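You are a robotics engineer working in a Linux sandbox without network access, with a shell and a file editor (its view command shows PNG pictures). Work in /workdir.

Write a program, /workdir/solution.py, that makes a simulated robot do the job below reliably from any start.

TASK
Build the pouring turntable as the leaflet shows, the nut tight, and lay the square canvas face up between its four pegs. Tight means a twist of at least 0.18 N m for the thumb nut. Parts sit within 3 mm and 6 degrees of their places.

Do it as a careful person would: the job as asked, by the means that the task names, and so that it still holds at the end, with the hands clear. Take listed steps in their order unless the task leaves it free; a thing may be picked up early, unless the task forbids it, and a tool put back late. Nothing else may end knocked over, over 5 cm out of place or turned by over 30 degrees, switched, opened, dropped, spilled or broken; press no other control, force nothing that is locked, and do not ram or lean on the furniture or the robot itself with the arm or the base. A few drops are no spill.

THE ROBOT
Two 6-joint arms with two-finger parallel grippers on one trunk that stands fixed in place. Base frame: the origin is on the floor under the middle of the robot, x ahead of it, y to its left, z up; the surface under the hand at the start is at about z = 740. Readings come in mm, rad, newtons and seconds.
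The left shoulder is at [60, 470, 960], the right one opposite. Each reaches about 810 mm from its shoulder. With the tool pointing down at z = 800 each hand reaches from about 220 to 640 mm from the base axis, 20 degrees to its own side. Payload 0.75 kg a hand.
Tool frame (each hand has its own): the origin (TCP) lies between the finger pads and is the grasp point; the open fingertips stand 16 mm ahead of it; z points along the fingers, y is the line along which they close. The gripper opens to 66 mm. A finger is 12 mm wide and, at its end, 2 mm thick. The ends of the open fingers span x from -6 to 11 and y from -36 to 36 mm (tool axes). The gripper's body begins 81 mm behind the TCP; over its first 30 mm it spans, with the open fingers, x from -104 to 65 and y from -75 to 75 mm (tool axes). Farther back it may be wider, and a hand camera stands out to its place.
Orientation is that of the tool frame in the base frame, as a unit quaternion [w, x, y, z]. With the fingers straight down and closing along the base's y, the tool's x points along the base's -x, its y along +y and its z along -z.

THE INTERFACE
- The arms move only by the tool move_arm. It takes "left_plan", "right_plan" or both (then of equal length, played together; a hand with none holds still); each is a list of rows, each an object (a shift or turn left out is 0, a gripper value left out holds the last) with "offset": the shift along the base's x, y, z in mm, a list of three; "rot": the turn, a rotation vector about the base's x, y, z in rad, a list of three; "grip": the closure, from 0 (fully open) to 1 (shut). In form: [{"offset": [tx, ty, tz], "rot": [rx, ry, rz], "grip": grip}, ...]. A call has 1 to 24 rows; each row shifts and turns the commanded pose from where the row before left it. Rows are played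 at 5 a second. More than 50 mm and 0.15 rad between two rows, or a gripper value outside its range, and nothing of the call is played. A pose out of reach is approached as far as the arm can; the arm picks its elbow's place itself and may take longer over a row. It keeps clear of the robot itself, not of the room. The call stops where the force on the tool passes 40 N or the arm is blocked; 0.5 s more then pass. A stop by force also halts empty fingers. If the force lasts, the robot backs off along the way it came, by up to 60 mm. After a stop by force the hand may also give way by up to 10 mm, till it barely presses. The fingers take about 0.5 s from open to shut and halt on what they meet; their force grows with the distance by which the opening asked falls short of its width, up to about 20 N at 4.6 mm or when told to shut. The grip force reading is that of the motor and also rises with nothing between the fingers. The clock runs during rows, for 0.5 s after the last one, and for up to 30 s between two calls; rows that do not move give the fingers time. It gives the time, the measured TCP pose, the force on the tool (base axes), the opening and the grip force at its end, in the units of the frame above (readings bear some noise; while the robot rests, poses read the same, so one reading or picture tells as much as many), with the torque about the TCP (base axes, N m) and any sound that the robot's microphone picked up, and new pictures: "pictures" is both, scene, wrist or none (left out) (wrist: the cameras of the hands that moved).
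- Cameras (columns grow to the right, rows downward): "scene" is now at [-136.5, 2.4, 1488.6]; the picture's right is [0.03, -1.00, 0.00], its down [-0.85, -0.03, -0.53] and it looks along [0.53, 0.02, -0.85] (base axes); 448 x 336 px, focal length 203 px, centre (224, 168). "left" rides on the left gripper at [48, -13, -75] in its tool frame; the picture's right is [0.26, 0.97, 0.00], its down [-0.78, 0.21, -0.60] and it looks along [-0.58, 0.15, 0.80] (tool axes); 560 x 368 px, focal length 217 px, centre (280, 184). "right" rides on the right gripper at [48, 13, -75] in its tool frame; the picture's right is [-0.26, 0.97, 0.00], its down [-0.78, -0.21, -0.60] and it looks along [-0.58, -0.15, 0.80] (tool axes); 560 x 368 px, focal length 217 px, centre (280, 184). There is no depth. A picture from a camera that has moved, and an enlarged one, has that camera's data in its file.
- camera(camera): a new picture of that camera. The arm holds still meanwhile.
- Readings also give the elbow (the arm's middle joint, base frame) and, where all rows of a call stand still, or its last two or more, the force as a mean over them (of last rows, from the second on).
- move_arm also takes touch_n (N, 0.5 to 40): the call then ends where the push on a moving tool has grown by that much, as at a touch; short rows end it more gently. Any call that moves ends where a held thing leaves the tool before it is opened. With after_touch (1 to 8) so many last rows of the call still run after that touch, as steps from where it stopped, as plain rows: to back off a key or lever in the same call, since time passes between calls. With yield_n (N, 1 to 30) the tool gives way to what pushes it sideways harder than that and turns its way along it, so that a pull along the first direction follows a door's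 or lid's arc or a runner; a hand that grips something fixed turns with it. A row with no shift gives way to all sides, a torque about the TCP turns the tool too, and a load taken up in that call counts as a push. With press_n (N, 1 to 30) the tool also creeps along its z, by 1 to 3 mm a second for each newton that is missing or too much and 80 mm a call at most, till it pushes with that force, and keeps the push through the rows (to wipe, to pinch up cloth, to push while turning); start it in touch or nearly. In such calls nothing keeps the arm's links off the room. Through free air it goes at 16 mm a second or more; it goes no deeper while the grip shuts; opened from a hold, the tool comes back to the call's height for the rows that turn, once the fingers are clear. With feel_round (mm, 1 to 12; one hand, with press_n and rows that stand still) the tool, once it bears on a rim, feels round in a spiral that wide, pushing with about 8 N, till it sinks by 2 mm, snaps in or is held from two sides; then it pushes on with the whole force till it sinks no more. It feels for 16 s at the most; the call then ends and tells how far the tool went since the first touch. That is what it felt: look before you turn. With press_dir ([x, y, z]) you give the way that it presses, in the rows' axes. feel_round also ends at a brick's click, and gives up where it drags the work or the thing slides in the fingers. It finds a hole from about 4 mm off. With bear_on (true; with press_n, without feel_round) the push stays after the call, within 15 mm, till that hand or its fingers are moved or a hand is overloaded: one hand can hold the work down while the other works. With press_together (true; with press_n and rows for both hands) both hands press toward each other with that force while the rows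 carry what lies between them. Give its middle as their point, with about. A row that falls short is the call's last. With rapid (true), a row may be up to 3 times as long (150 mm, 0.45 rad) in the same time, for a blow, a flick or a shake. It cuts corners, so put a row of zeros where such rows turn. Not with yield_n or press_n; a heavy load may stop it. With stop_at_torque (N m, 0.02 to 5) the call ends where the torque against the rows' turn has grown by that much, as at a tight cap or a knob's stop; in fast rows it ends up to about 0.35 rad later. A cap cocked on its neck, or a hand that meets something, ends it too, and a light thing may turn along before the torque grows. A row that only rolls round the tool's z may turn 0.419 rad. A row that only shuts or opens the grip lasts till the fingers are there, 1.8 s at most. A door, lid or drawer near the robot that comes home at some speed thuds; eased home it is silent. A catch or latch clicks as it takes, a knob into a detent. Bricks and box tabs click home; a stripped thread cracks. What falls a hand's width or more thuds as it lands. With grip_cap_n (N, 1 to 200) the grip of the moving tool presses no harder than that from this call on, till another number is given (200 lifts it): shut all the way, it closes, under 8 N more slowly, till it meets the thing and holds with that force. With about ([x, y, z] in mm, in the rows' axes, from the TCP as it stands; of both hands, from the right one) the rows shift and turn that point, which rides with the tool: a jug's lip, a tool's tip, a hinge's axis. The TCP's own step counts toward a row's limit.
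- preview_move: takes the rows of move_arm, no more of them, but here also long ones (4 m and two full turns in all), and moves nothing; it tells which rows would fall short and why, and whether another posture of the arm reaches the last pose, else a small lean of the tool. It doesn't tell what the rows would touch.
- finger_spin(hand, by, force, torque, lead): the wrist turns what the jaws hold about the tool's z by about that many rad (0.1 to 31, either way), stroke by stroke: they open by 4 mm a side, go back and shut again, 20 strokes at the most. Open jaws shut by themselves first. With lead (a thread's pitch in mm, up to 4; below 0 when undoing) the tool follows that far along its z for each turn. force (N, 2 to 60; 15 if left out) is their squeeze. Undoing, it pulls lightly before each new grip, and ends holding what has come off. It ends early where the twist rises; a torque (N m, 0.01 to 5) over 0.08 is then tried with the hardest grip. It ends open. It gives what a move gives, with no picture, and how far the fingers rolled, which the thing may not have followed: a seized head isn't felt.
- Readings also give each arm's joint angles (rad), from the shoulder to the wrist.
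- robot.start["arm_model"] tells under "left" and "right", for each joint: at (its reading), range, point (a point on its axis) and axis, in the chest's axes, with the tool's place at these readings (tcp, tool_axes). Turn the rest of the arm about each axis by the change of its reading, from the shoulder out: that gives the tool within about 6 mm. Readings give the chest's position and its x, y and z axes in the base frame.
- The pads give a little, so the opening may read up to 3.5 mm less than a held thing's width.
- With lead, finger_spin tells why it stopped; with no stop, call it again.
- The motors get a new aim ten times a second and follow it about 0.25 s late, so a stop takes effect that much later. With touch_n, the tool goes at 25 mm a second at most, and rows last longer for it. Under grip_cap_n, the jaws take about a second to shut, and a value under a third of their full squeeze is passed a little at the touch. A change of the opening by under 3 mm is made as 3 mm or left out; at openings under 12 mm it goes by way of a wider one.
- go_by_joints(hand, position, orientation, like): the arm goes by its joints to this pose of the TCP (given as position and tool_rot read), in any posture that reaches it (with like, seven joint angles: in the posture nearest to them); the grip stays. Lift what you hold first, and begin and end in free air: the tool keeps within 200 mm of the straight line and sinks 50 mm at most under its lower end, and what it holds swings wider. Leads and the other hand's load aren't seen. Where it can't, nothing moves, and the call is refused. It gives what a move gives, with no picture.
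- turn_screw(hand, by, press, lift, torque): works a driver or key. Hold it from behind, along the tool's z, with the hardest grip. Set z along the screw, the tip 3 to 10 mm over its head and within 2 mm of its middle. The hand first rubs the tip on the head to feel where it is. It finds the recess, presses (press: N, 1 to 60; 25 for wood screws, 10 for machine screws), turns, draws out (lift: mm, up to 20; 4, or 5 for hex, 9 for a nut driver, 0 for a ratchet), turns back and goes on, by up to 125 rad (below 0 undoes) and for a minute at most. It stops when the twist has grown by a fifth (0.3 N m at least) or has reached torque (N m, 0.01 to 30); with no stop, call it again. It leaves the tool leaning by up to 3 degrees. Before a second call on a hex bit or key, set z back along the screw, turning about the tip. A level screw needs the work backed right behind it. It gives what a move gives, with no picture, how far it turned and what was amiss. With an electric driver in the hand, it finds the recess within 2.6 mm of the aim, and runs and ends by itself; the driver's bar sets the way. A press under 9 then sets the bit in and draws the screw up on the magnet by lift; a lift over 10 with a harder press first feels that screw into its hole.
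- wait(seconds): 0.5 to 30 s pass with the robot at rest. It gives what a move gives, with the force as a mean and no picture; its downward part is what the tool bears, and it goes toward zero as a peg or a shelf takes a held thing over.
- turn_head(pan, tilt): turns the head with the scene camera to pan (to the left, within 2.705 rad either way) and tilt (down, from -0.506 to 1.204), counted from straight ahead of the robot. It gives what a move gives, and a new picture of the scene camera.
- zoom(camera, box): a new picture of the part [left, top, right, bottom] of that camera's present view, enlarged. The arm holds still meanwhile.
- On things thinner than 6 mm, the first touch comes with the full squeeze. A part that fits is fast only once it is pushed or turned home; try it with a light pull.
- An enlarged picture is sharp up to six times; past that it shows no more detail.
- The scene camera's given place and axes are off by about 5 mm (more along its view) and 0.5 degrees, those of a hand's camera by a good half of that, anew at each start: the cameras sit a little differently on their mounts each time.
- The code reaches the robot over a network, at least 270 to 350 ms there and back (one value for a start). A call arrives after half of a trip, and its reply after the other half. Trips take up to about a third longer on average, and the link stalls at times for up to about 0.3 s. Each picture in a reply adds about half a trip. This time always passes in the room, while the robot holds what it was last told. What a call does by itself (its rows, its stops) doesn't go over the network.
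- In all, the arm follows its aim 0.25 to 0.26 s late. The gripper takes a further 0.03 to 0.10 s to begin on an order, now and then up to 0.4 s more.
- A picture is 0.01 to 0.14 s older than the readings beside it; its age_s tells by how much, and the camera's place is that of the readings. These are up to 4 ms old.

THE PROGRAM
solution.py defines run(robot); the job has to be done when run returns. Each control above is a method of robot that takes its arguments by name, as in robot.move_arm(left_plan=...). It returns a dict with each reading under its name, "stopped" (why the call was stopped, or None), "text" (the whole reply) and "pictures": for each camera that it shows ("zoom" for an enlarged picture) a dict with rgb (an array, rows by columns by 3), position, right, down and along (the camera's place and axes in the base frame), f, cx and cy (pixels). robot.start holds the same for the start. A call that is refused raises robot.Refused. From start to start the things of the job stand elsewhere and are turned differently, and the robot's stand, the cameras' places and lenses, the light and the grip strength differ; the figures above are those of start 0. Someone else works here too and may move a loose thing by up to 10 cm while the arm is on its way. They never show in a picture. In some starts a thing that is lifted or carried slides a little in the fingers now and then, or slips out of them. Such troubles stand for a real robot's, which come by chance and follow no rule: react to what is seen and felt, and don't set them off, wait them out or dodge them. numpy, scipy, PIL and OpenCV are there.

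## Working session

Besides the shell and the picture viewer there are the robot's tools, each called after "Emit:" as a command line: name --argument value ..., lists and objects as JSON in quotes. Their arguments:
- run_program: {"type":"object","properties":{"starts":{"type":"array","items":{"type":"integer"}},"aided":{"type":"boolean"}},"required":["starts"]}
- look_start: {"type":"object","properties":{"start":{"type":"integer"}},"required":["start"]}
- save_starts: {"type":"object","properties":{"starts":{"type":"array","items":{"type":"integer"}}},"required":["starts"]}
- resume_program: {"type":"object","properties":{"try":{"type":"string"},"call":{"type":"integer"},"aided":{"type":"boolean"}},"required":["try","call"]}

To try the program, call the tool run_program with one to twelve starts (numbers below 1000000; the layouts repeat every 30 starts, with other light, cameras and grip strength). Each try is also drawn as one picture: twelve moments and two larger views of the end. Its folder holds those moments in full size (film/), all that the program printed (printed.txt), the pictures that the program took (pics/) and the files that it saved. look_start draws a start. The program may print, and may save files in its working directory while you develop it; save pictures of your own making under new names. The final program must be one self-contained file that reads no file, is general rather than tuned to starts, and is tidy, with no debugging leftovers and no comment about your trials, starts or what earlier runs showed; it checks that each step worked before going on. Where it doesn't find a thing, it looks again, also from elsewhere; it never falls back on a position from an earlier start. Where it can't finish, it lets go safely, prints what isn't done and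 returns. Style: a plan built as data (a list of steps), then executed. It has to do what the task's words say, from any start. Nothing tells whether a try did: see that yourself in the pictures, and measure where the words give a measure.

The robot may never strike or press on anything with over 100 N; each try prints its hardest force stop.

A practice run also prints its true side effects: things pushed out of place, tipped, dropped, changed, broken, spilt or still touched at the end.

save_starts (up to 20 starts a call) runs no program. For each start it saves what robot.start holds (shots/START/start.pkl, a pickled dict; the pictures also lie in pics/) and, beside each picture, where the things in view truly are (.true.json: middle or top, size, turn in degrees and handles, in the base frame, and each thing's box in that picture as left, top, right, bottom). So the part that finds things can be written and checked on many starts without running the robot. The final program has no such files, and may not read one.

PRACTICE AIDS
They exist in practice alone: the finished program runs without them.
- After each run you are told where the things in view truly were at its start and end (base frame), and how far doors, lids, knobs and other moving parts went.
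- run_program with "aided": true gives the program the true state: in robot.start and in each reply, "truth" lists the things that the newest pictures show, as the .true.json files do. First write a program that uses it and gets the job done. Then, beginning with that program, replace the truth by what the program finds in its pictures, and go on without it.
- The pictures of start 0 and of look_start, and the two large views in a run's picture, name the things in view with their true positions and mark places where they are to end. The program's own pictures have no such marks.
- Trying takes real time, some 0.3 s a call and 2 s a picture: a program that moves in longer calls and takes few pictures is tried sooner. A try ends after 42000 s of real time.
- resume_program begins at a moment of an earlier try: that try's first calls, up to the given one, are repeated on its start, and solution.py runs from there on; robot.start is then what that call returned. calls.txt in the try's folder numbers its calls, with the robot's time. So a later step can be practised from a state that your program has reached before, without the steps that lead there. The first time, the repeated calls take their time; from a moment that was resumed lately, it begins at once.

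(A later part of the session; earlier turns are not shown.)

```bash
cd /workdir && cat src/90_plan.py && cat src/85_skills.py
```

```text
# ---------------------------------------------------------------- the job

@dataclass
class Step:
    """One step of the job; if it places a part, with the part that bears it and its seat there."""
    what: str
    skill: object
    part: str = ""
    base: str = ""
    seat: Seat = None

    def seat_on(self, bench):
        return replace(self.seat, base=bench[self.base])

    def carry_out(self, builder):
        self.skill(builder, *((self.part, self.seat_on(builder.bench)) if self.part else ()))

    def holds(self, bench):
        return not self.part or bench.occupant(self.part, self.seat_on(bench)) is not None


# A push on a cross arm's end tips the hub on its spindle; this is that motion, seen from the end hole.
TIPPING = shift(-70, 0, -21) @ turn_y(0.095) @ shift(70, 0, 21)

HUB_SEAT = Seat(None, shift(z=41), depth=21, home=14)
NUT_SEAT = Seat(None, shift(z=44), depth=7)

PLAN = [
    Step("find the parts", Builder.find_parts),
    Step("put the thrust bearing on the spindle", Builder.mount, "bearing", "foot",
         Seat(None, shift(z=30), depth=32, home=25)),
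    Step("put the hub on the spindle", Builder.mount, "hub", "foot", HUB_SEAT),
    Step("slide the foot within reach of both hands", Builder.slide_foot, "hub", "foot", HUB_SEAT),
    Step("put the blue arm on the stud", Builder.mount, "blue arm", "hub",
         Seat(None, shift(z=28) @ turn_z(0.45), depth=23, home=14, turns=QUARTER_TURNS)),
    Step("put the pink arm across it", Builder.mount, "pink arm", "blue arm",
         Seat(None, turn_z(math.pi / 2), depth=16, home=4, turns=HALF_TURNS)),
    Step("put the washer on the stud", Builder.mount, "washer", "hub",
         Seat(None, shift(z=42), depth=9, home=7, drop=6, leeway=3)),
    Step("set the thumb nut on the stud", Builder.set_on_stud, "nut", "hub", NUT_SEAT),
    Step("screw the thumb nut tight", Builder.tighten, "nut", "hub", NUT_SEAT),
    *[Step(f"put a peg into the {which} hole of the {arm}", Builder.mount, "peg", arm,
           Seat(None, end @ shift(HOLE_REACH, 0, 2), depth=12, home=6.5, slack=1.4, push=18, give=TIPPING))
      for arm in ARMS for which, end in zip(("first", "second"), HALF_TURNS[::-1])],
    Step("lay the canvas between the pegs", Builder.lay_canvas, "canvas", "blue arm",
         Seat(None, shift(z=26), depth=14, turns=QUARTER_TURNS)),
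]
TRIES = 8       # for each step


def run(robot):
    builder, mishaps = Builder(robot), (Trouble, robot.Refused, np.linalg.LinAlgError)
    finished, failures, unsure = set(), [0] * len(PLAN), False
    while pending := [n for n, step in enumerate(PLAN) if n not in finished or not step.holds(builder.bench)]:
        n = pending[0]
        if failures[n] == TRIES:
            with contextlib.suppress(*mishaps):
                builder.clear_hands()
            print("Not done:", "; ".join(PLAN[n].what for n in pending))
            return
        try:
            if unsure:
                dlog('== recover')
                builder.clear_hands(keep=PLAN[n].part if failures[n] < 2 or PLAN[n].part == "canvas" else "")
                builder.find_parts()
                unsure = False
                continue
            dlog('==', PLAN[n].what, PLAN[n].part)
            finished.discard(n)
            PLAN[n].carry_out(builder)
            finished.add(n)
        except mishaps as mishap:
            dlog('!! TROUBLE', mishap)
            print(f"Trying to {PLAN[n].what}: {mishap}.")
            failures[n] += 1
            unsure = True
    print("The turntable is built and the canvas lies on it.")
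# ---------------------------------------------------------------- working

NUT_TORQUE = 0.25                       # N m
STROKES, STROKE = 30, 2.75              # how many at the most; how far the wrist rolls to either side


class Builder:
    """The robot's skills at this bench."""

    def __init__(self, robot):
        self.robot, self.bench = robot, Bench(robot)
        self.world = self.bench.world
        self.threaded = False       # whether the nut's thread has taken on the stud

    # ------------------------------------------------------------ checking

    def see(self, hand, *things, close_up=False, covered=()):
        """Looks at things, twice if need be, and fails if one is not where it should be.

        The hub and the foot, and any hidden part of the turntable, may fail so long as another part is made out.
        Those given as covered may fail if they are mostly hidden.
        """
        for holder in self.bench.hands:
            if holder.held in things:
                self.check_grip(holder)
                pads = inverse(holder.held.local) @ pose(t=PAD)
                self.world.loosen(holder.held, [0.3, 0, 0.3, 0.003, 0.01, 0.003], pads)
        things = covered + things
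        wanted = list(dict.fromkeys(one for thing in things for one in (thing.root, thing)))
        views = []
        for zoomed in (close_up, not close_up):
            matches = self.bench.look(hand, *wanted, close_up=zoomed)
            views.append(self.bench.view)
            made_out = {thing.root for thing, match in matches.items() if match}
            excused = lambda thing: (matches[thing].seen < 0.4 and (thing in covered or thing.root in made_out)
                                     or thing.name in ("hub", "foot") and thing.root in made_out)
            lost = [thing for thing in things if not (matches[thing] or excused(thing))]
            if not lost:
                return matches
        for thing in lost:
            if thing.parent is None or (thing.name in ("peg", "nut") and thing.root is not thing):
                self.bench.decoys.append((thing.name, thing.pose))
                rolled = thing.parent is None and self.bench.stop_rolling(hand, thing)
                self.bench.lose(thing)
                self.bench.discover([] if rolled else views, thing)
        raise Trouble(f"the {lost[0].name} is not where it should be")

    @staticmethod
    def grips(hand):
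        return -5 < hand.arm.gap - held_width(hand.held, hand.hold) < 2

    def check_grip(self, hand):
        if not self.grips(hand):
            raise Trouble(f"the {hand.held.name} is not in the fingers")

    def gauge(self, hand, thing, seat, yaws):
        """How high a thing stands in its seat, by a close look at it; None if it is not there."""
        keyed, middle = bool(thing.shape.period), shift(z=thing.shape.face[2] / 2)
        spread = [0.3, 0.3, 2, 0.02 + 0.05 * keyed, 0.02 + 0.03 * keyed, 0.05 * keyed]
        guesses = [seat.place @ shift(z=z) @ turn_z(yaw) for z in np.arange(0, seat.depth + 2, 3) for yaw in yaws]
        doubt = [3, 3, 5, 0.03 + 0.05 * keyed, 0.03 + 0.03 * keyed, 0.1 * keyed]
        self.world.put(thing, seat.base, guesses[0], doubt, middle)
        try:
            self.see(hand, seat.base)
            self.bench.look(hand, thing, close_up=True)
        finally:
            self.bench.forget(thing)
        scores = []
        for guess in guesses:
            self.world.put(thing, seat.base, guess, spread, middle)
            match = self.world.fit(self.bench.view, thing, spread, commit=False)
            scores.append(match.score * bool(match))
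        if max(scores) < 0.45:
            dlog('   gauge', thing.name, np.array(scores[:12]), 'NONE', tr(thing.name))
            self.bench.forget(thing)
            return None
        self.world.put(thing, seat.base, guesses[np.argmax(np.array(scores) > max(scores) - 0.025)], spread, middle)
        self.world.fit(self.bench.view, thing, spread)
        dlog('   gauge', thing.name, np.array(scores[:12]), seat.miss(thing), _err(thing))
        return seat.miss(thing)[2]

    def find_in_seat(self, name, seat):
        """After a mishap: how high a part that was lost, or was let go there, stands in its seat; else None."""
        suspects = [thing for thing in self.bench.all(name) if not thing.known or apart(thing.pose, seat.pose) < 10]
        thing = max(suspects, key=lambda thing: thing.known, default=None)
        if thing is None or any(hand.held for hand in self.bench.hands):
            return None
        self.world.put(thing, seat.base, seat.place, np.zeros(6))
        try:
            hand = self.bench.watch([thing], 110 + thing.shape.radius, self.bench.hands)
        finally:
            self.bench.forget(thing)
        height = self.gauge(hand, thing, seat, np.arange(0, thing.shape.period, 0.1) if thing.shape.period else [0])
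        if height is None:
            self.bench.discover([self.bench.view], thing)
            if thing.known and apart(thing.pose, seat.pose) < 3 and tilt(thing.pose) < 0.2:
                self.world.hand_over(thing, seat.base)
                return seat.miss(thing)[2]
        return height

    # ------------------------------------------------------------ taking and putting

    def approach(self, hand, thing, hold, gap, way=UP):
        """Brings the open hand down to a hold on a thing, by sight."""
        goal = lambda height: pose(t=height * way) @ thing.pose @ hold
        self.bench.make_way(hand)
        self.bench.travel(hand, goal(40), gap)
        self.see(hand, thing)
        hand.hover(goal(32))
        hand.go(goal(11))
        hand.hover(goal(8))
        self.see(hand, covered=(thing,))
        self.bench.suspects.add(thing)
        *aside, sunk = hand.settle(goal(0))
        dlog('   left', np.r_[aside, sunk])
        if math.hypot(*aside) > 3 or sunk < -2.5:
            raise Trouble(f"the {hand.side} hand does not get to the {thing.name}")
        if hand.arm.force[2] > 11:
            hand.arm.relax()

    def slip_in(self, hand, thing, hold, gap):
        """Brings the open hand to a hold on a thing from the side, by sight."""
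        goal = lambda distance: backed_off(thing.pose @ hold, distance)
        self.bench.travel(hand, shift(z=25) @ goal(55), gap)
        self.see(hand, thing)
        hand.go(goal(48))
        hand.hover(goal(42))
        self.see(hand, thing)
        self.bench.suspects.add(thing)
        hand.go(goal(4))
        hand.hover(goal(0))

    def seize(self, move):
        """Grips a thing from above."""
        hand, thing = move.hand, move.thing
        self.approach(hand, thing, move.hold, GRIPS[thing.name].opening, move.way)
        if thing.name == "washer" and not self.bench.is_on_rib(thing.pose):
            hand.touch_down()
        off = apply(inverse(hand.tool.pose), apply(thing.pose @ move.hold, PAD)) - PAD
        self.grasp(move, shift(off[0], 0, off[2]), [0.8, 0.25, 0.6, 0.01, 0.03, 0.01])

    def pick(self, move):
        self.seize(move)
        move.hand.rise(35, move.way)
        self.check_grip(move.hand)

    def grasp(self, move, off, spread, askew=0):
        """Shuts the fingers on a thing; askew is how much wider than itself it may at first hold them."""
        hand, thing = move.hand, move.thing
        hand.set_gap(0)
        if not -5 < hand.arm.gap - held_width(thing, move.hold) < 2 + askew:
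            hand.set_gap(max(hand.arm.gap + 10, GRIPS[thing.name].opening))
            raise Trouble(f"the {thing.name} is not between the fingers")
        hand.held, hand.hold = thing, move.hold
        self.world.put(thing, hand.tool, off @ inverse(move.hold), spread, move.hold @ pose(t=PAD))

    def aim(self, hand, seat):
        """Gives the tool's pose, as a function of the height at which the held thing is over its seat."""
        thing = hand.held
        cost, turn = plan_put(hand, thing, inverse(thing.local), seat, hand.arm.q)
        if math.isinf(cost):
            raise Trouble(f"the {thing.name} cannot be put down as it is held")
        return lambda height: shift(z=height) @ seat.pose @ turn @ inverse(thing.local)

    def lower(self, hand, seat, glide):
        """Lowers the held thing into its seat step by step; False if it meets something on the way.

        glide is the upward force that the arm's friction shows on a free way down.
        """
        offset = lambda: seat.pose[:3, 3] - hand.held.pose[:3, 3]
        heights = [-offset()[2]]
        dlog('   lower', round(glide))
        while heights[-1] > seat.drop + 0.6:
            inside = heights[-1] < seat.depth - 4
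            hand.trim(offset() * (0.3 if inside else 0.8), min(heights[-1] - seat.drop + 0.5, 5 if inside else 2.5))
            heights.append(-offset()[2])
            LOG[-1] += f' | {heights[-1]:.1f} e{np.linalg.norm(offset()[:2]):.1f} F{hand.arm.force[2]:.0f}'
            stuck = lambda steps, progress: len(heights) > steps and heights[-1 - steps] - heights[-1] < progress
            if hand.arm.force[2] > glide + (2 if stuck(1, 0.3) else 4.5) or stuck(5, 2):
                return heights[-1] < seat.home
        return True

    def insert(self, hand, seat, tries=4):
        """Carries the held thing to its seat and lowers it in."""
        thing, goal = hand.held, self.aim(hand, seat)
        both = [thing] if seat.base is None else [seat.base, thing]
        self.bench.make_way(hand)
        self.bench.travel(hand, goal(seat.depth + 30))
        for again in range(tries):
            if again:
                hand.rise(seat.depth + 30 - seat.miss(thing)[2])
            self.see(hand, *both, close_up=True)
            if np.linalg.norm(step_between(hand.tool.pose, goal(0))[3:]) > 0.2:     # it sits askew in the fingers
                dlog('   askew', step_between(hand.tool.pose, goal(0)))
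                goal = self.aim(hand, seat)
                self.bench.travel(hand, goal(seat.depth + 30))
                self.see(hand, *both, close_up=True)
            hand.go(goal(seat.depth + 12))
            glide = max(hand.arm.force[2], 1.0)
            hand.hover(goal(seat.depth + 10))
            self.see(hand, *both, close_up=True)
            hand.settle(goal(seat.depth + 3), 0.6)
            went_in = self.lower(hand, seat, glide)
            if not went_in and seat.base is not None:
                hand.feel_in()
                dlog('   felt', seat.miss(thing))
                went_in = self.lower(hand, seat, glide) or seat.miss(thing)[2] < seat.home + seat.leeway
            self.bench.let_spin(0.02)
            if went_in and seat.push:
                went_in = self.has_entered(hand, seat)
                if went_in and self.push_home(hand, seat, goal(0), seat.push) < 3.5:
                    return
            if went_in:
                self.see(hand, *both)
                *aside, height = seat.miss(thing)
                dlog('   miss', seat.miss(thing))
                caught = height < seat.depth - 1 or seat.base is None
                if height < seat.home + seat.leeway + 0.5 and math.hypot(*aside) < (3 if caught else 1.3):
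                    return
        raise Trouble(f"the {thing.name} does not go into its place")

    def has_entered(self, hand, seat):
        """Whether the held peg has begun to go in, rather than tipped the turntable by standing on the rim."""
        self.world.loosen(self.bench["hub"], [0, 0, 0.5, 0.04, 0.04, 0])
        try:
< truncated lines 305-421 >
...     self.bench.make_way(giver)
        self.bench.travel(giver, meeting @ inverse(thing.local))
        giver.hover(meeting @ inverse(thing.local))
        giver.gripper.makes_way = False
        move = plan_move(self.bench, thing, thing.pose, seat, leans, turns_beside(thing, giver.hold), 2 * BARELY)
        if move is None:
            raise Trouble(f"the {thing.name} cannot be taken over")
        dlog('pass', meeting[:3, 3], giver.arm.q, round(move.cost, 2))
        self.seize(move)
        giver.held = None
        giver.arm.relax()
        giver.set_gap(GRIPS[thing.name].opening)
        giver.go(giver.tool.pose @ shift(z=-45))
        giver.gripper.makes_way = True
        self.bench.make_way(taker)
        self.check_grip(taker)
        return taker

    def lay_flat(self, arm):
        """Lays a cross arm that stands on its edge, or lies awkwardly among things, flat on the bare table; if it can."""
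        move = arm.name in ARMS and plan_rescue(self.bench, arm)
        if not move:
            return False
        hand, hold = move.hand, move.hold
        dlog('rescue', hand.side, round(move.cost, 2), hold[:3, 3], (arm.pose @ hold)[:3, 2], move.way)
        self.approach(hand, arm, hold, GRIPS[arm.name].opening, move.way)
        hand.set_gap(0)     # it rolls till the fingers lie on its faces or on its edges
        roll = wrap(math.pi / 2 * (hand.arm.gap < 21) - math.atan2(hold[2, 1], hold[1, 1]), math.pi)
        dlog('   rolled', hand.arm.gap, roll)
        self.grasp(replace(move, hold=rolled(roll) @ hold), pose(), np.zeros(6), askew=3)
        hand.rise(45, move.way)
        self.set_down(hand)
        self.bench.follow_leads()
        return True

    def drag_out(self, arm, seat):
        """Draws a cross arm that has no room for a grip round it to a better place, if it can."""
        drag = arm.name in ARMS and math.sin(tilt(arm.pose)) < 0.1 and plan_drag(self.bench, arm, seat)
        if not drag:
            return False
        hand, hold, way = drag
        dlog('drag', hand.side, way)
        self.approach(hand, arm, shift(z=3) @ hold, 0)
        start = hand.tool.pose
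        hand.nudge((0, 0, -4))
        hand.go(pose(t=way) @ hand.tool.pose, speed=5, **LIGHT_PRESS)
        hand.arm.relax()
        arm.local = pose(t=(hand.tool.pose[:3, 3] - start[:3, 3]) * (1, 1, 0)) @ arm.local
        self.world.loosen(arm, [4, 4, 0, 0, 0, 0.15])
        hand.rise(45)
        self.see(hand, arm)
        return True

    def relay(self, thing, seat, leans, twice=True):
        """Sets a thing down where it can be gripped anew for its seat, or else for such a place; if it can."""
        useful = []
        for stop in free_seats(self.bench, thing, seat.pose)[:55]:
            if plan_move(self.bench, thing, stop.pose, seat, leans):
                useful.append(stop)
                if move := plan_move(self.bench, thing, thing.pose, stop):
                    dlog('relay', move.hand.side, stop.pose[:2, 3], twice)
                    self.pick(move)
                    self.put(move.hand, stop)
                    return True
        return twice and bool(useful) and self.relay(thing, useful[0], LEANS, twice=False)

    # ------------------------------------------------------------ the steps' skills

    def find_parts(self):
        self.bench.survey()
        if not self.bench["foot"].known:
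            raise Trouble("no foot is to be found")

    def mount(self, name, seat):
        height = self.find_in_seat(name, seat)
        thing = self.bench.occupant(name, seat)
        if height is None:
            self.put(self.take(name, seat), seat)
        elif height > (2 if thing.shape.period else seat.depth - 2):
            self.world.hand_over(thing, None)
            self.put(self.take(name, seat), seat)
        elif height > seat.slack:
            self.press_down(thing, seat)

    def slide_foot(self, name, seat):
        """Slides the foot by its hub to where both hands can work on it."""
        foot, hub = seat.base, self.bench[name]
        for _ in range(3):
            shove = plan_shove(self.bench)
            if shove is None:
                return
            hand, hold, way = shove
            dlog('shove', hand.side, way)
            self.approach(hand, hub, hold, GRIPS[name].opening)
            start = hand.tool.pose
            try:
                hand.set_gap(0)
                hand.haul(pose(t=way) @ start)
            finally:
                hand.arm.relax()
                foot.local = pose(t=(hand.tool.pose[:3, 3] - start[:3, 3]) * (1, 1, 0)) @ foot.local
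                self.world.loosen(foot, [4, 4, 0, 0, 0, 0])
                hand.set_gap(GRIPS[name].width)     # the hub, which rides up a little, slides down again
                hand.arm.relax()
                hand.set_gap(hand.OPEN)
            hand.rise(45)
            self.see(hand, foot, hub)
            self.confirm(hand, hub, seat)

    def set_on_stud(self, name, seat):
        """Sets the nut on the tip of the stud. If it slides down instead of resting on the thread, it is turned over."""
        nut, start = self.bench[name], seat.place @ shift(z=seat.depth - 1)
        height = self.find_in_seat(name, seat)
        for _ in range(3):
            if height is not None and (self.threaded or height > 3.3):
                self.threaded = True
                return
            if height is not None:
                flipped = nut.pose @ shift(z=nut.shape.height) @ turn_y(math.pi)
                self.world.put(nut, None, flipped, [2, 2, 1, 0.01, 0.01, 0])
            self.threaded = False
            hand = self.take(name, seat, UPRIGHT)
            self.insert(hand, Seat(seat.base, start, depth=3, home=2.8, drop=-1), tries=1)
            self.let_go(hand, Seat(seat.base, start))
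            hand.rise(35)
            height = self.gauge(hand, nut, seat, [0])
            if height is None:
                raise Trouble("the nut does not stay on the stud")
        raise Trouble("the nut's thread does not take")

    def tighten(self, name, seat):
        """Screws the nut tight with one hand, while the other keeps the turntable still."""
        nut = self.bench[name]
        move, (arm, hold) = plan_tightening(self.bench)
        hand, helper = move.hand, self.bench.other(move.hand)
        dlog('tighten', hand.side, round(move.cost, 2))
        self.approach(helper, arm, hold, BRACE_GAP)
        helper.set_gap(GRIPS[arm.name].width + 8)
        helper.gripper.makes_way = False
        self.approach(hand, nut, move.hold, GRIPS[name].opening)
        twist = self.spin_tight(hand, nut, seat)
        hand.rise(35)
        if not self.is_down(hand, nut, seat):
            raise Trouble("the nut is not right down")
        print(f"The nut is tight at {twist:.2f} N m.")
        helper.gripper.makes_way = True
        helper.arm.relax()
        helper.set_gap(BRACE_GAP)
        self.bench.park(hand)
        helper.rise(40)
        self.bench.level_turntable()
        arms = [self.bench[name] for name in ARMS]
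        self.see(self.bench.watch(arms, 220, [helper]), *arms)
        self.bench.park(helper)

    def spin_tight(self, hand, nut, seat):
        """Turns the nut stroke by stroke till it takes the full twist; gives that twist."""
        (_, hold), = holds(nut, UPRIGHT)
        frictions = []
        for _ in range(STROKES):
            if seat.miss(hand.tool)[2] < 21:
                hand.rise(6)
            hand.roll(-STROKE)
            frictions.append(abs(hand.arm.twist))
            self.see(hand, nut, close_up=True)
            dlog('   nut', seat.miss(nut), tr('nut', 'hub', 'blue arm'), 'tool', seat.miss(hand.tool), 'friction %.2f' % frictions[-1])
            goal = pose(t=nut.pose[:3, 3]) @ turn_z(heading(hand.tool.pose @ inverse(hold))) @ hold
            hand.hover(shift(z=np.clip(hand.tool.pose[2, 3] - goal[2, 3], 1, 10)) @ goal, 2)
            hand.settle(goal, 0.6)
            height = seat.miss(nut)[2]
            twist = self.stroke(hand, height > 3, min(np.median(frictions), 0.2))
            hand.arm.relax()
            hand.set_gap(GRIPS["nut"].opening + 4)
            self.world.put(nut, seat.base, seat.place @ shift(z=max(0, height - 0.4)), [0.2, 0.2, 1, 0.005, 0.005, 0])
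            self.bench.let_spin(0.05)
            if twist >= NUT_TORQUE:
                return twist
        raise Trouble("the nut does not get tight")

    @staticmethod
    def stroke(hand, runs_free, friction):
        """Grips the nut and turns it till the wrist is at its end or the nut is tight.

        A nut that runs free is turned in one go and kept down on its thread, else part by part.
        Gives the lesser of the last two twists that the wrist bore beyond its own friction.
        """
        hand.set_gap(0)
        twists, part, options = [0, 0], *((2 * STROKE, LIGHT_PRESS) if runs_free else (0.42, {}))
        dlog('   stroke', hand.arm.gap, 'tool', hand.tool.pose[:3, 3])
        while hand.arm.gap > GRIPS["nut"].width - 5:
            if hand.arm.q[5] > STROKE - 0.1 or min(twists[-2:]) >= NUT_TORQUE:
                return min(twists[-2:])
            if hand.roll(min(STROKE, hand.arm.q[5] + (0.14 if twists[-1] > 0.6 * NUT_TORQUE else part)), **options):
                break
            twists.append(hand.arm.twist - friction)
            LOG[-1] += f' | {twists[-1]:.2f} g{hand.arm.gap} z{hand.tool.pose[2,3]:.1f}'
        raise Trouble("the nut is not between the fingers")

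    def take_canvas(self, seat):
        """Slips a hand over the canvas's edge and lifts it, with the other hand ready to watch its seat."""
        canvas = self.bench["canvas"]
        move, start = plan_canvas_move(self.bench, seat)
        hand = move.hand
        dlog('canvas', hand.side, round(move.cost, 2), start[:3, 3], start[:3, 2])
        self.slip_in(hand, canvas, start, hand.OPEN)
        level = shift(z=CANVAS_LIFT) @ canvas.pose @ move.hold
        self.bench.canvas_way = level, canvas.pose @ start
        self.grasp(move, np.eye(4), [3, 0.5, 4, 0.04, 0.06, 0.04], askew=15)
        hand.go(level, speed=6)
        self.check_grip(hand)
        return hand

    def lay_canvas(self, name, seat):
        """Lowers the canvas between the pegs, as seen by both hands' cameras, and draws the hand out from under it."""
        canvas, pegs = self.bench[name], self.bench.all("peg")
        height = self.find_in_seat(name, seat)
        if height is not None and height < 2 and seat.twist(canvas) < 0.07:
            return
        if height is not None:
            self.world.hand_over(canvas, None)
        if not canvas.known:
            raise Trouble("no canvas is to be found")
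        hand = next((hand for hand in self.bench.hands if hand.held), None) or plan_canvas_move(self.bench, seat)[0].hand
        watcher = self.bench.watch(pegs, 250, [self.bench.other(hand)])
        watcher.gripper.makes_way = False
        self.see(watcher, seat.base, *pegs, close_up=True)
        if not hand.held:
            hand = self.take_canvas(seat)
        goal = self.aim(hand, seat)
        self.bench.travel(hand, goal(seat.depth + 25))
        for height in (seat.depth + 20, seat.depth + 6, seat.depth + 4, 8, 2):
            self.see(watcher, canvas, close_up=True, covered=(seat.base,))
            self.see(hand, canvas, covered=(seat.base,))
            dlog('   canvas', seat.miss(canvas), round(tilt(canvas.pose), 3), round(seat.twist(canvas), 3), hand.arm.force, tr('canvas'))
            hand.hover(goal(height), 1.5)
        hand.nudge((0, 0, -3))
        self.see(watcher, canvas, close_up=True, covered=(seat.base,))
        dlog('   canvas', seat.miss(canvas), round(tilt(canvas.pose), 3), round(seat.twist(canvas), 3), hand.arm.force, tr('canvas'))
        self.let_go(hand, seat)
        self.world.loosen(canvas, [1, 1, 0, 0.01, 0.01, 0.02])
        hand.go(backed_off(hand.tool.pose, 50))
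        self.bench.park(hand)
        if not self.is_down(watcher, canvas, seat) or seat.twist(canvas) > 0.07:
            raise Trouble("the canvas is not right down")
        dlog('   canvas', seat.miss(canvas), round(tilt(canvas.pose), 3), round(seat.twist(canvas), 3), tr('canvas'))
        watcher.gripper.makes_way = True
        self.bench.park(watcher)

    # ------------------------------------------------------------ after a mishap

    def set_down(self, hand):
        """Puts the part that a hand holds on the bare table, by touch."""
        thing = hand.held
        self.world.put(thing, hand.tool, inverse(hand.hold), np.zeros(6))
        stops, rest = free_seats(self.bench, thing, hand.tool.pose), resting_pose(thing, hand.hold)
        if tilt(rest) > 0.1:
            stops = [Seat(None, stop.place @ turn @ rest, turns=[pose()]) for stop in stops for turn in HALF_TURNS]
        stop = next((stop for stop in stops if plan_put(hand, thing, inverse(thing.local), stop)[0] < BARELY), None)
        if stop is None:
            raise Trouble(f"there is no place to put the {thing.name} down")
        goal = self.aim(hand, stop)
        self.bench.travel(hand, goal(70))
        hand.go(goal(20 + 0.3 * thing.shape.radius))
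        self.lower(hand, stop, max(hand.arm.force[2], 1.0))
        self.let_go(hand, stop)
        hand.withdraw()
        self.bench.lose(thing)

    def put_canvas_back(self, hand):
        """Takes the canvas back by the way it came."""
        level, start = self.bench.canvas_way
        self.bench.travel(hand, level)
        hand.go(start, speed=6)
        hand.arm.relax()
        hand.set_gap(hand.OPEN)
        self.bench.lose(hand.held)
        hand.held = None
        hand.go(backed_off(start, 55))

    def is_caught(self, thing):
        """Whether this is the nut on its stud or a peg in its hole, so that lifting it might lift the turntable."""
        x, y, z = apply(inverse(self.bench["hub"].pose), thing.pose[:3, 3])
        return (thing.name == "nut" and math.hypot(x, y) < 4 and z < SHAPES["hub"].height + 3.5
                or thing.name == "peg" and abs(math.hypot(x, y) - HOLE_REACH) < 7 and 15 < z < 36)

    def clear_hands(self, keep=""):
        """Takes both hands out of the work. They put down what they hold, unless it is the part to keep."""
        for hand in self.bench.hands:
            hand.mishaps.append(hand.tool.pose)
            hand.arm.relax()
            if hand.held and (hand.arm.gap < 3 or self.is_caught(hand.held)):
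                self.bench.lose(hand.held)
                hand.held = None
            if not hand.held and hand.squeezing and hand.arm.gap >= 3:
                hand.set_gap(hand.arm.gap + 15)
            hand.withdraw()
            hand.gripper.makes_way = True
        self.bench.level_turntable()
        for hand in self.bench.hands:
            if hand.held and not (hand.held.name == keep and self.grips(hand)):
                self.bench.make_way(hand)
                (self.put_canvas_back if hand.held.name == "canvas" else self.set_down)(hand)
        self.bench.park_both()
```

```bash
cd /workdir && sed -n 224,346p src/85_skills.py
```

```text
        self.world.loosen(self.bench["hub"], [0, 0, 0.5, 0.04, 0.04, 0])
        try:
            self.see(hand, seat.base, hand.held)
            dlog('   entered', seat.miss(hand.held), 'tilt %.2f rotor %.3f' % (tilt(inverse(seat.pose) @ hand.held.pose), tilt(seat.pose)))
            return seat.miss(hand.held)[2] < seat.depth - 2.5 and tilt(inverse(seat.pose) @ hand.held.pose) < 0.2
        finally:
            self.bench.level_turntable()

    def push_home(self, hand, seat, goal, force):
        """Pushes a part into a tight seat, following the seat as it gives; gives how far it stays out."""
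        given = seat.pose @ seat.give
        short = hand.push(given @ inverse(seat.pose) @ goal, -force * given[:3, 2])
        self.bench.level_turntable()
        return short

    def seat_in(self, thing, seat):
        """Takes a thing to be right in its seat, turned as it is."""
        keyed = bool(thing.shape.period)
        turn = turn_z(keyed * heading(inverse(seat.pose) @ thing.pose))
        if seat.base is None:
            self.world.put(thing, None, shift(*seat.miss(thing)[:2] @ seat.place[:2, :2].T) @ seat.place @ turn,
                           [3, 3, 0.3, 0.003, 0.003, 0.03 * keyed])
        else:
            self.world.put(thing, seat.base, seat.place @ turn, [0.2, 0.2, 2, 0.004, 0.004, 0.02 * keyed])

    def let_go(self, hand, seat):
        thing = hand.held
        hand.arm.relax()
        hand.set_gap(held_width(thing, hand.hold) + PLAY_IN_GRIP)
        hand.held = None
        self.seat_in(thing, seat)

    def is_down(self, hand, thing, seat, slack=2.0):
        """Whether a part lies right down in its seat."""
        height = self.gauge(hand, thing, seat, [heading(inverse(seat.pose) @ thing.pose) * bool(thing.shape.period)])
        if height is not None and height < slack:
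            self.world.pin(thing, 2, seat.place[2, 3], 0.15)
            return True
        return False

    def put(self, hand, seat):
        """Puts the held thing into its seat, and checks from above that it lies there."""
        thing = hand.held
        self.insert(hand, seat)
        self.let_go(hand, seat)
        hand.rise(seat.depth + 25)
        if seat.base is None:
            self.see(hand, thing)
        else:
            self.confirm(hand, thing, seat)

    def confirm(self, hand, thing, seat):
        """Makes sure that a part lies right down in its seat."""
        if not self.is_down(hand, thing, seat, seat.slack):
            height = self.find_in_seat(thing.name, seat)
            if height is None or height > seat.depth - 2:
                raise Trouble(f"the {thing.name} did not stay in its place")
            if height > seat.slack:
                self.press_down(self.bench.occupant(thing.name, seat), seat)

    def press_down(self, thing, seat):
        """Pushes down a part that hangs in its seat, with a fingertip on either side of its middle."""
        dlog('press down')
        self.seat_in(thing, seat)
        hand, hold = plan_press(self.bench, thing, seat)
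        self.approach(hand, seat.base, seat.place @ shift(z=seat.depth + 4) @ hold, PRESS_GAP)
        if seat.push:
            self.push_home(hand, seat, seat.pose @ hold, 1.3 * seat.push)
        else:
            hand.feel_in()
            self.bench.let_spin(0.05)
        hand.rise(seat.depth + 25)
        hand.set_gap(40)
        if not self.is_down(hand, thing, seat):
            raise Trouble(f"the {thing.name} is not right down")

    def take(self, name, seat, leans=LEANS):
        """Gets a thing of this name into a hand so that it can go into its seat; gives that hand."""
        hand = next((hand for hand in self.bench.hands if hand.held), None) or self.take_up(name, seat, leans)
        if hand.held.name != name:
            raise Trouble(f"the {hand.side} hand still holds the {hand.held.name}")
        return self.pass_over(hand, seat, leans) if lean_of(hand.hold) > 1 else hand

    def take_up(self, name, seat, leans):
        """Lifts the loose thing of this name that is easiest to bring to the seat; gives the hand."""
        examined, limit = [], BARELY
        for _ in range(6):
            loose = [thing for thing in self.bench.all(name) if thing.known and thing.parent is None]
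            if not loose:
                raise Trouble(f"no {name} is to be found")
            loose = list(filter(self.bench.is_on_turntable, loose)) or loose
            moves = [plan_move(self.bench, thing, thing.pose, seat, leans, limit=limit) for thing in loose]
            move = min(filter(None, moves), key=lambda move: move.cost + 3 * tilt(move.thing.pose), default=None)
            thing = move.thing if move else loose[0]
            may_be_tipped = name in TOPPLERS and not self.bench.in_block(thing) or self.bench.doubted.get(thing)
            if (may_be_tipped or not move and name in SMALL_PARTS) and thing not in examined:
                examined.append(thing)
                self.bench.examine(thing)
                continue
            if not move and tilt(thing.pose) > 0.4:
                move = plan_righting(self.bench, thing, seat, leans)
            if move:
                dlog('move', name, move.hand.side, round(move.cost, 2), 'lean', round(lean_of(move.hold), 2))
                self.pick(move)
                return move.hand
            if limit > BARELY:
                break
            if not (self.drag_out(thing, seat) or self.relay(thing, seat, leans) or self.lay_flat(thing)):
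                limit = 3 * BARELY
        raise Trouble(f"the {name} cannot be brought to its place")

    def pass_over(self, giver, seat, leans):
        """Holds a tipped part upright for the other hand, which takes it from above; gives that hand."""
        thing, taker = giver.held, self.bench.other(giver)
        _, meeting = plan_meeting(self.bench, giver, thing, giver.hold, seat, leans)
        if meeting is None:
            raise Trouble(f"the {thing.name} cannot be passed to the other hand")
        self.see(giver, thing)
        self.bench.make_way(giver)
        self.bench.travel(giver, meeting @ inverse(thing.local))
        giver.hover(meeting @ inverse(thing.local))
        giver.gripper.makes_way = False
        move = plan_move(self.bench, thing, thing.pose, seat, leans, turns_beside(thing, giver.hold), 2 * BARELY)
```

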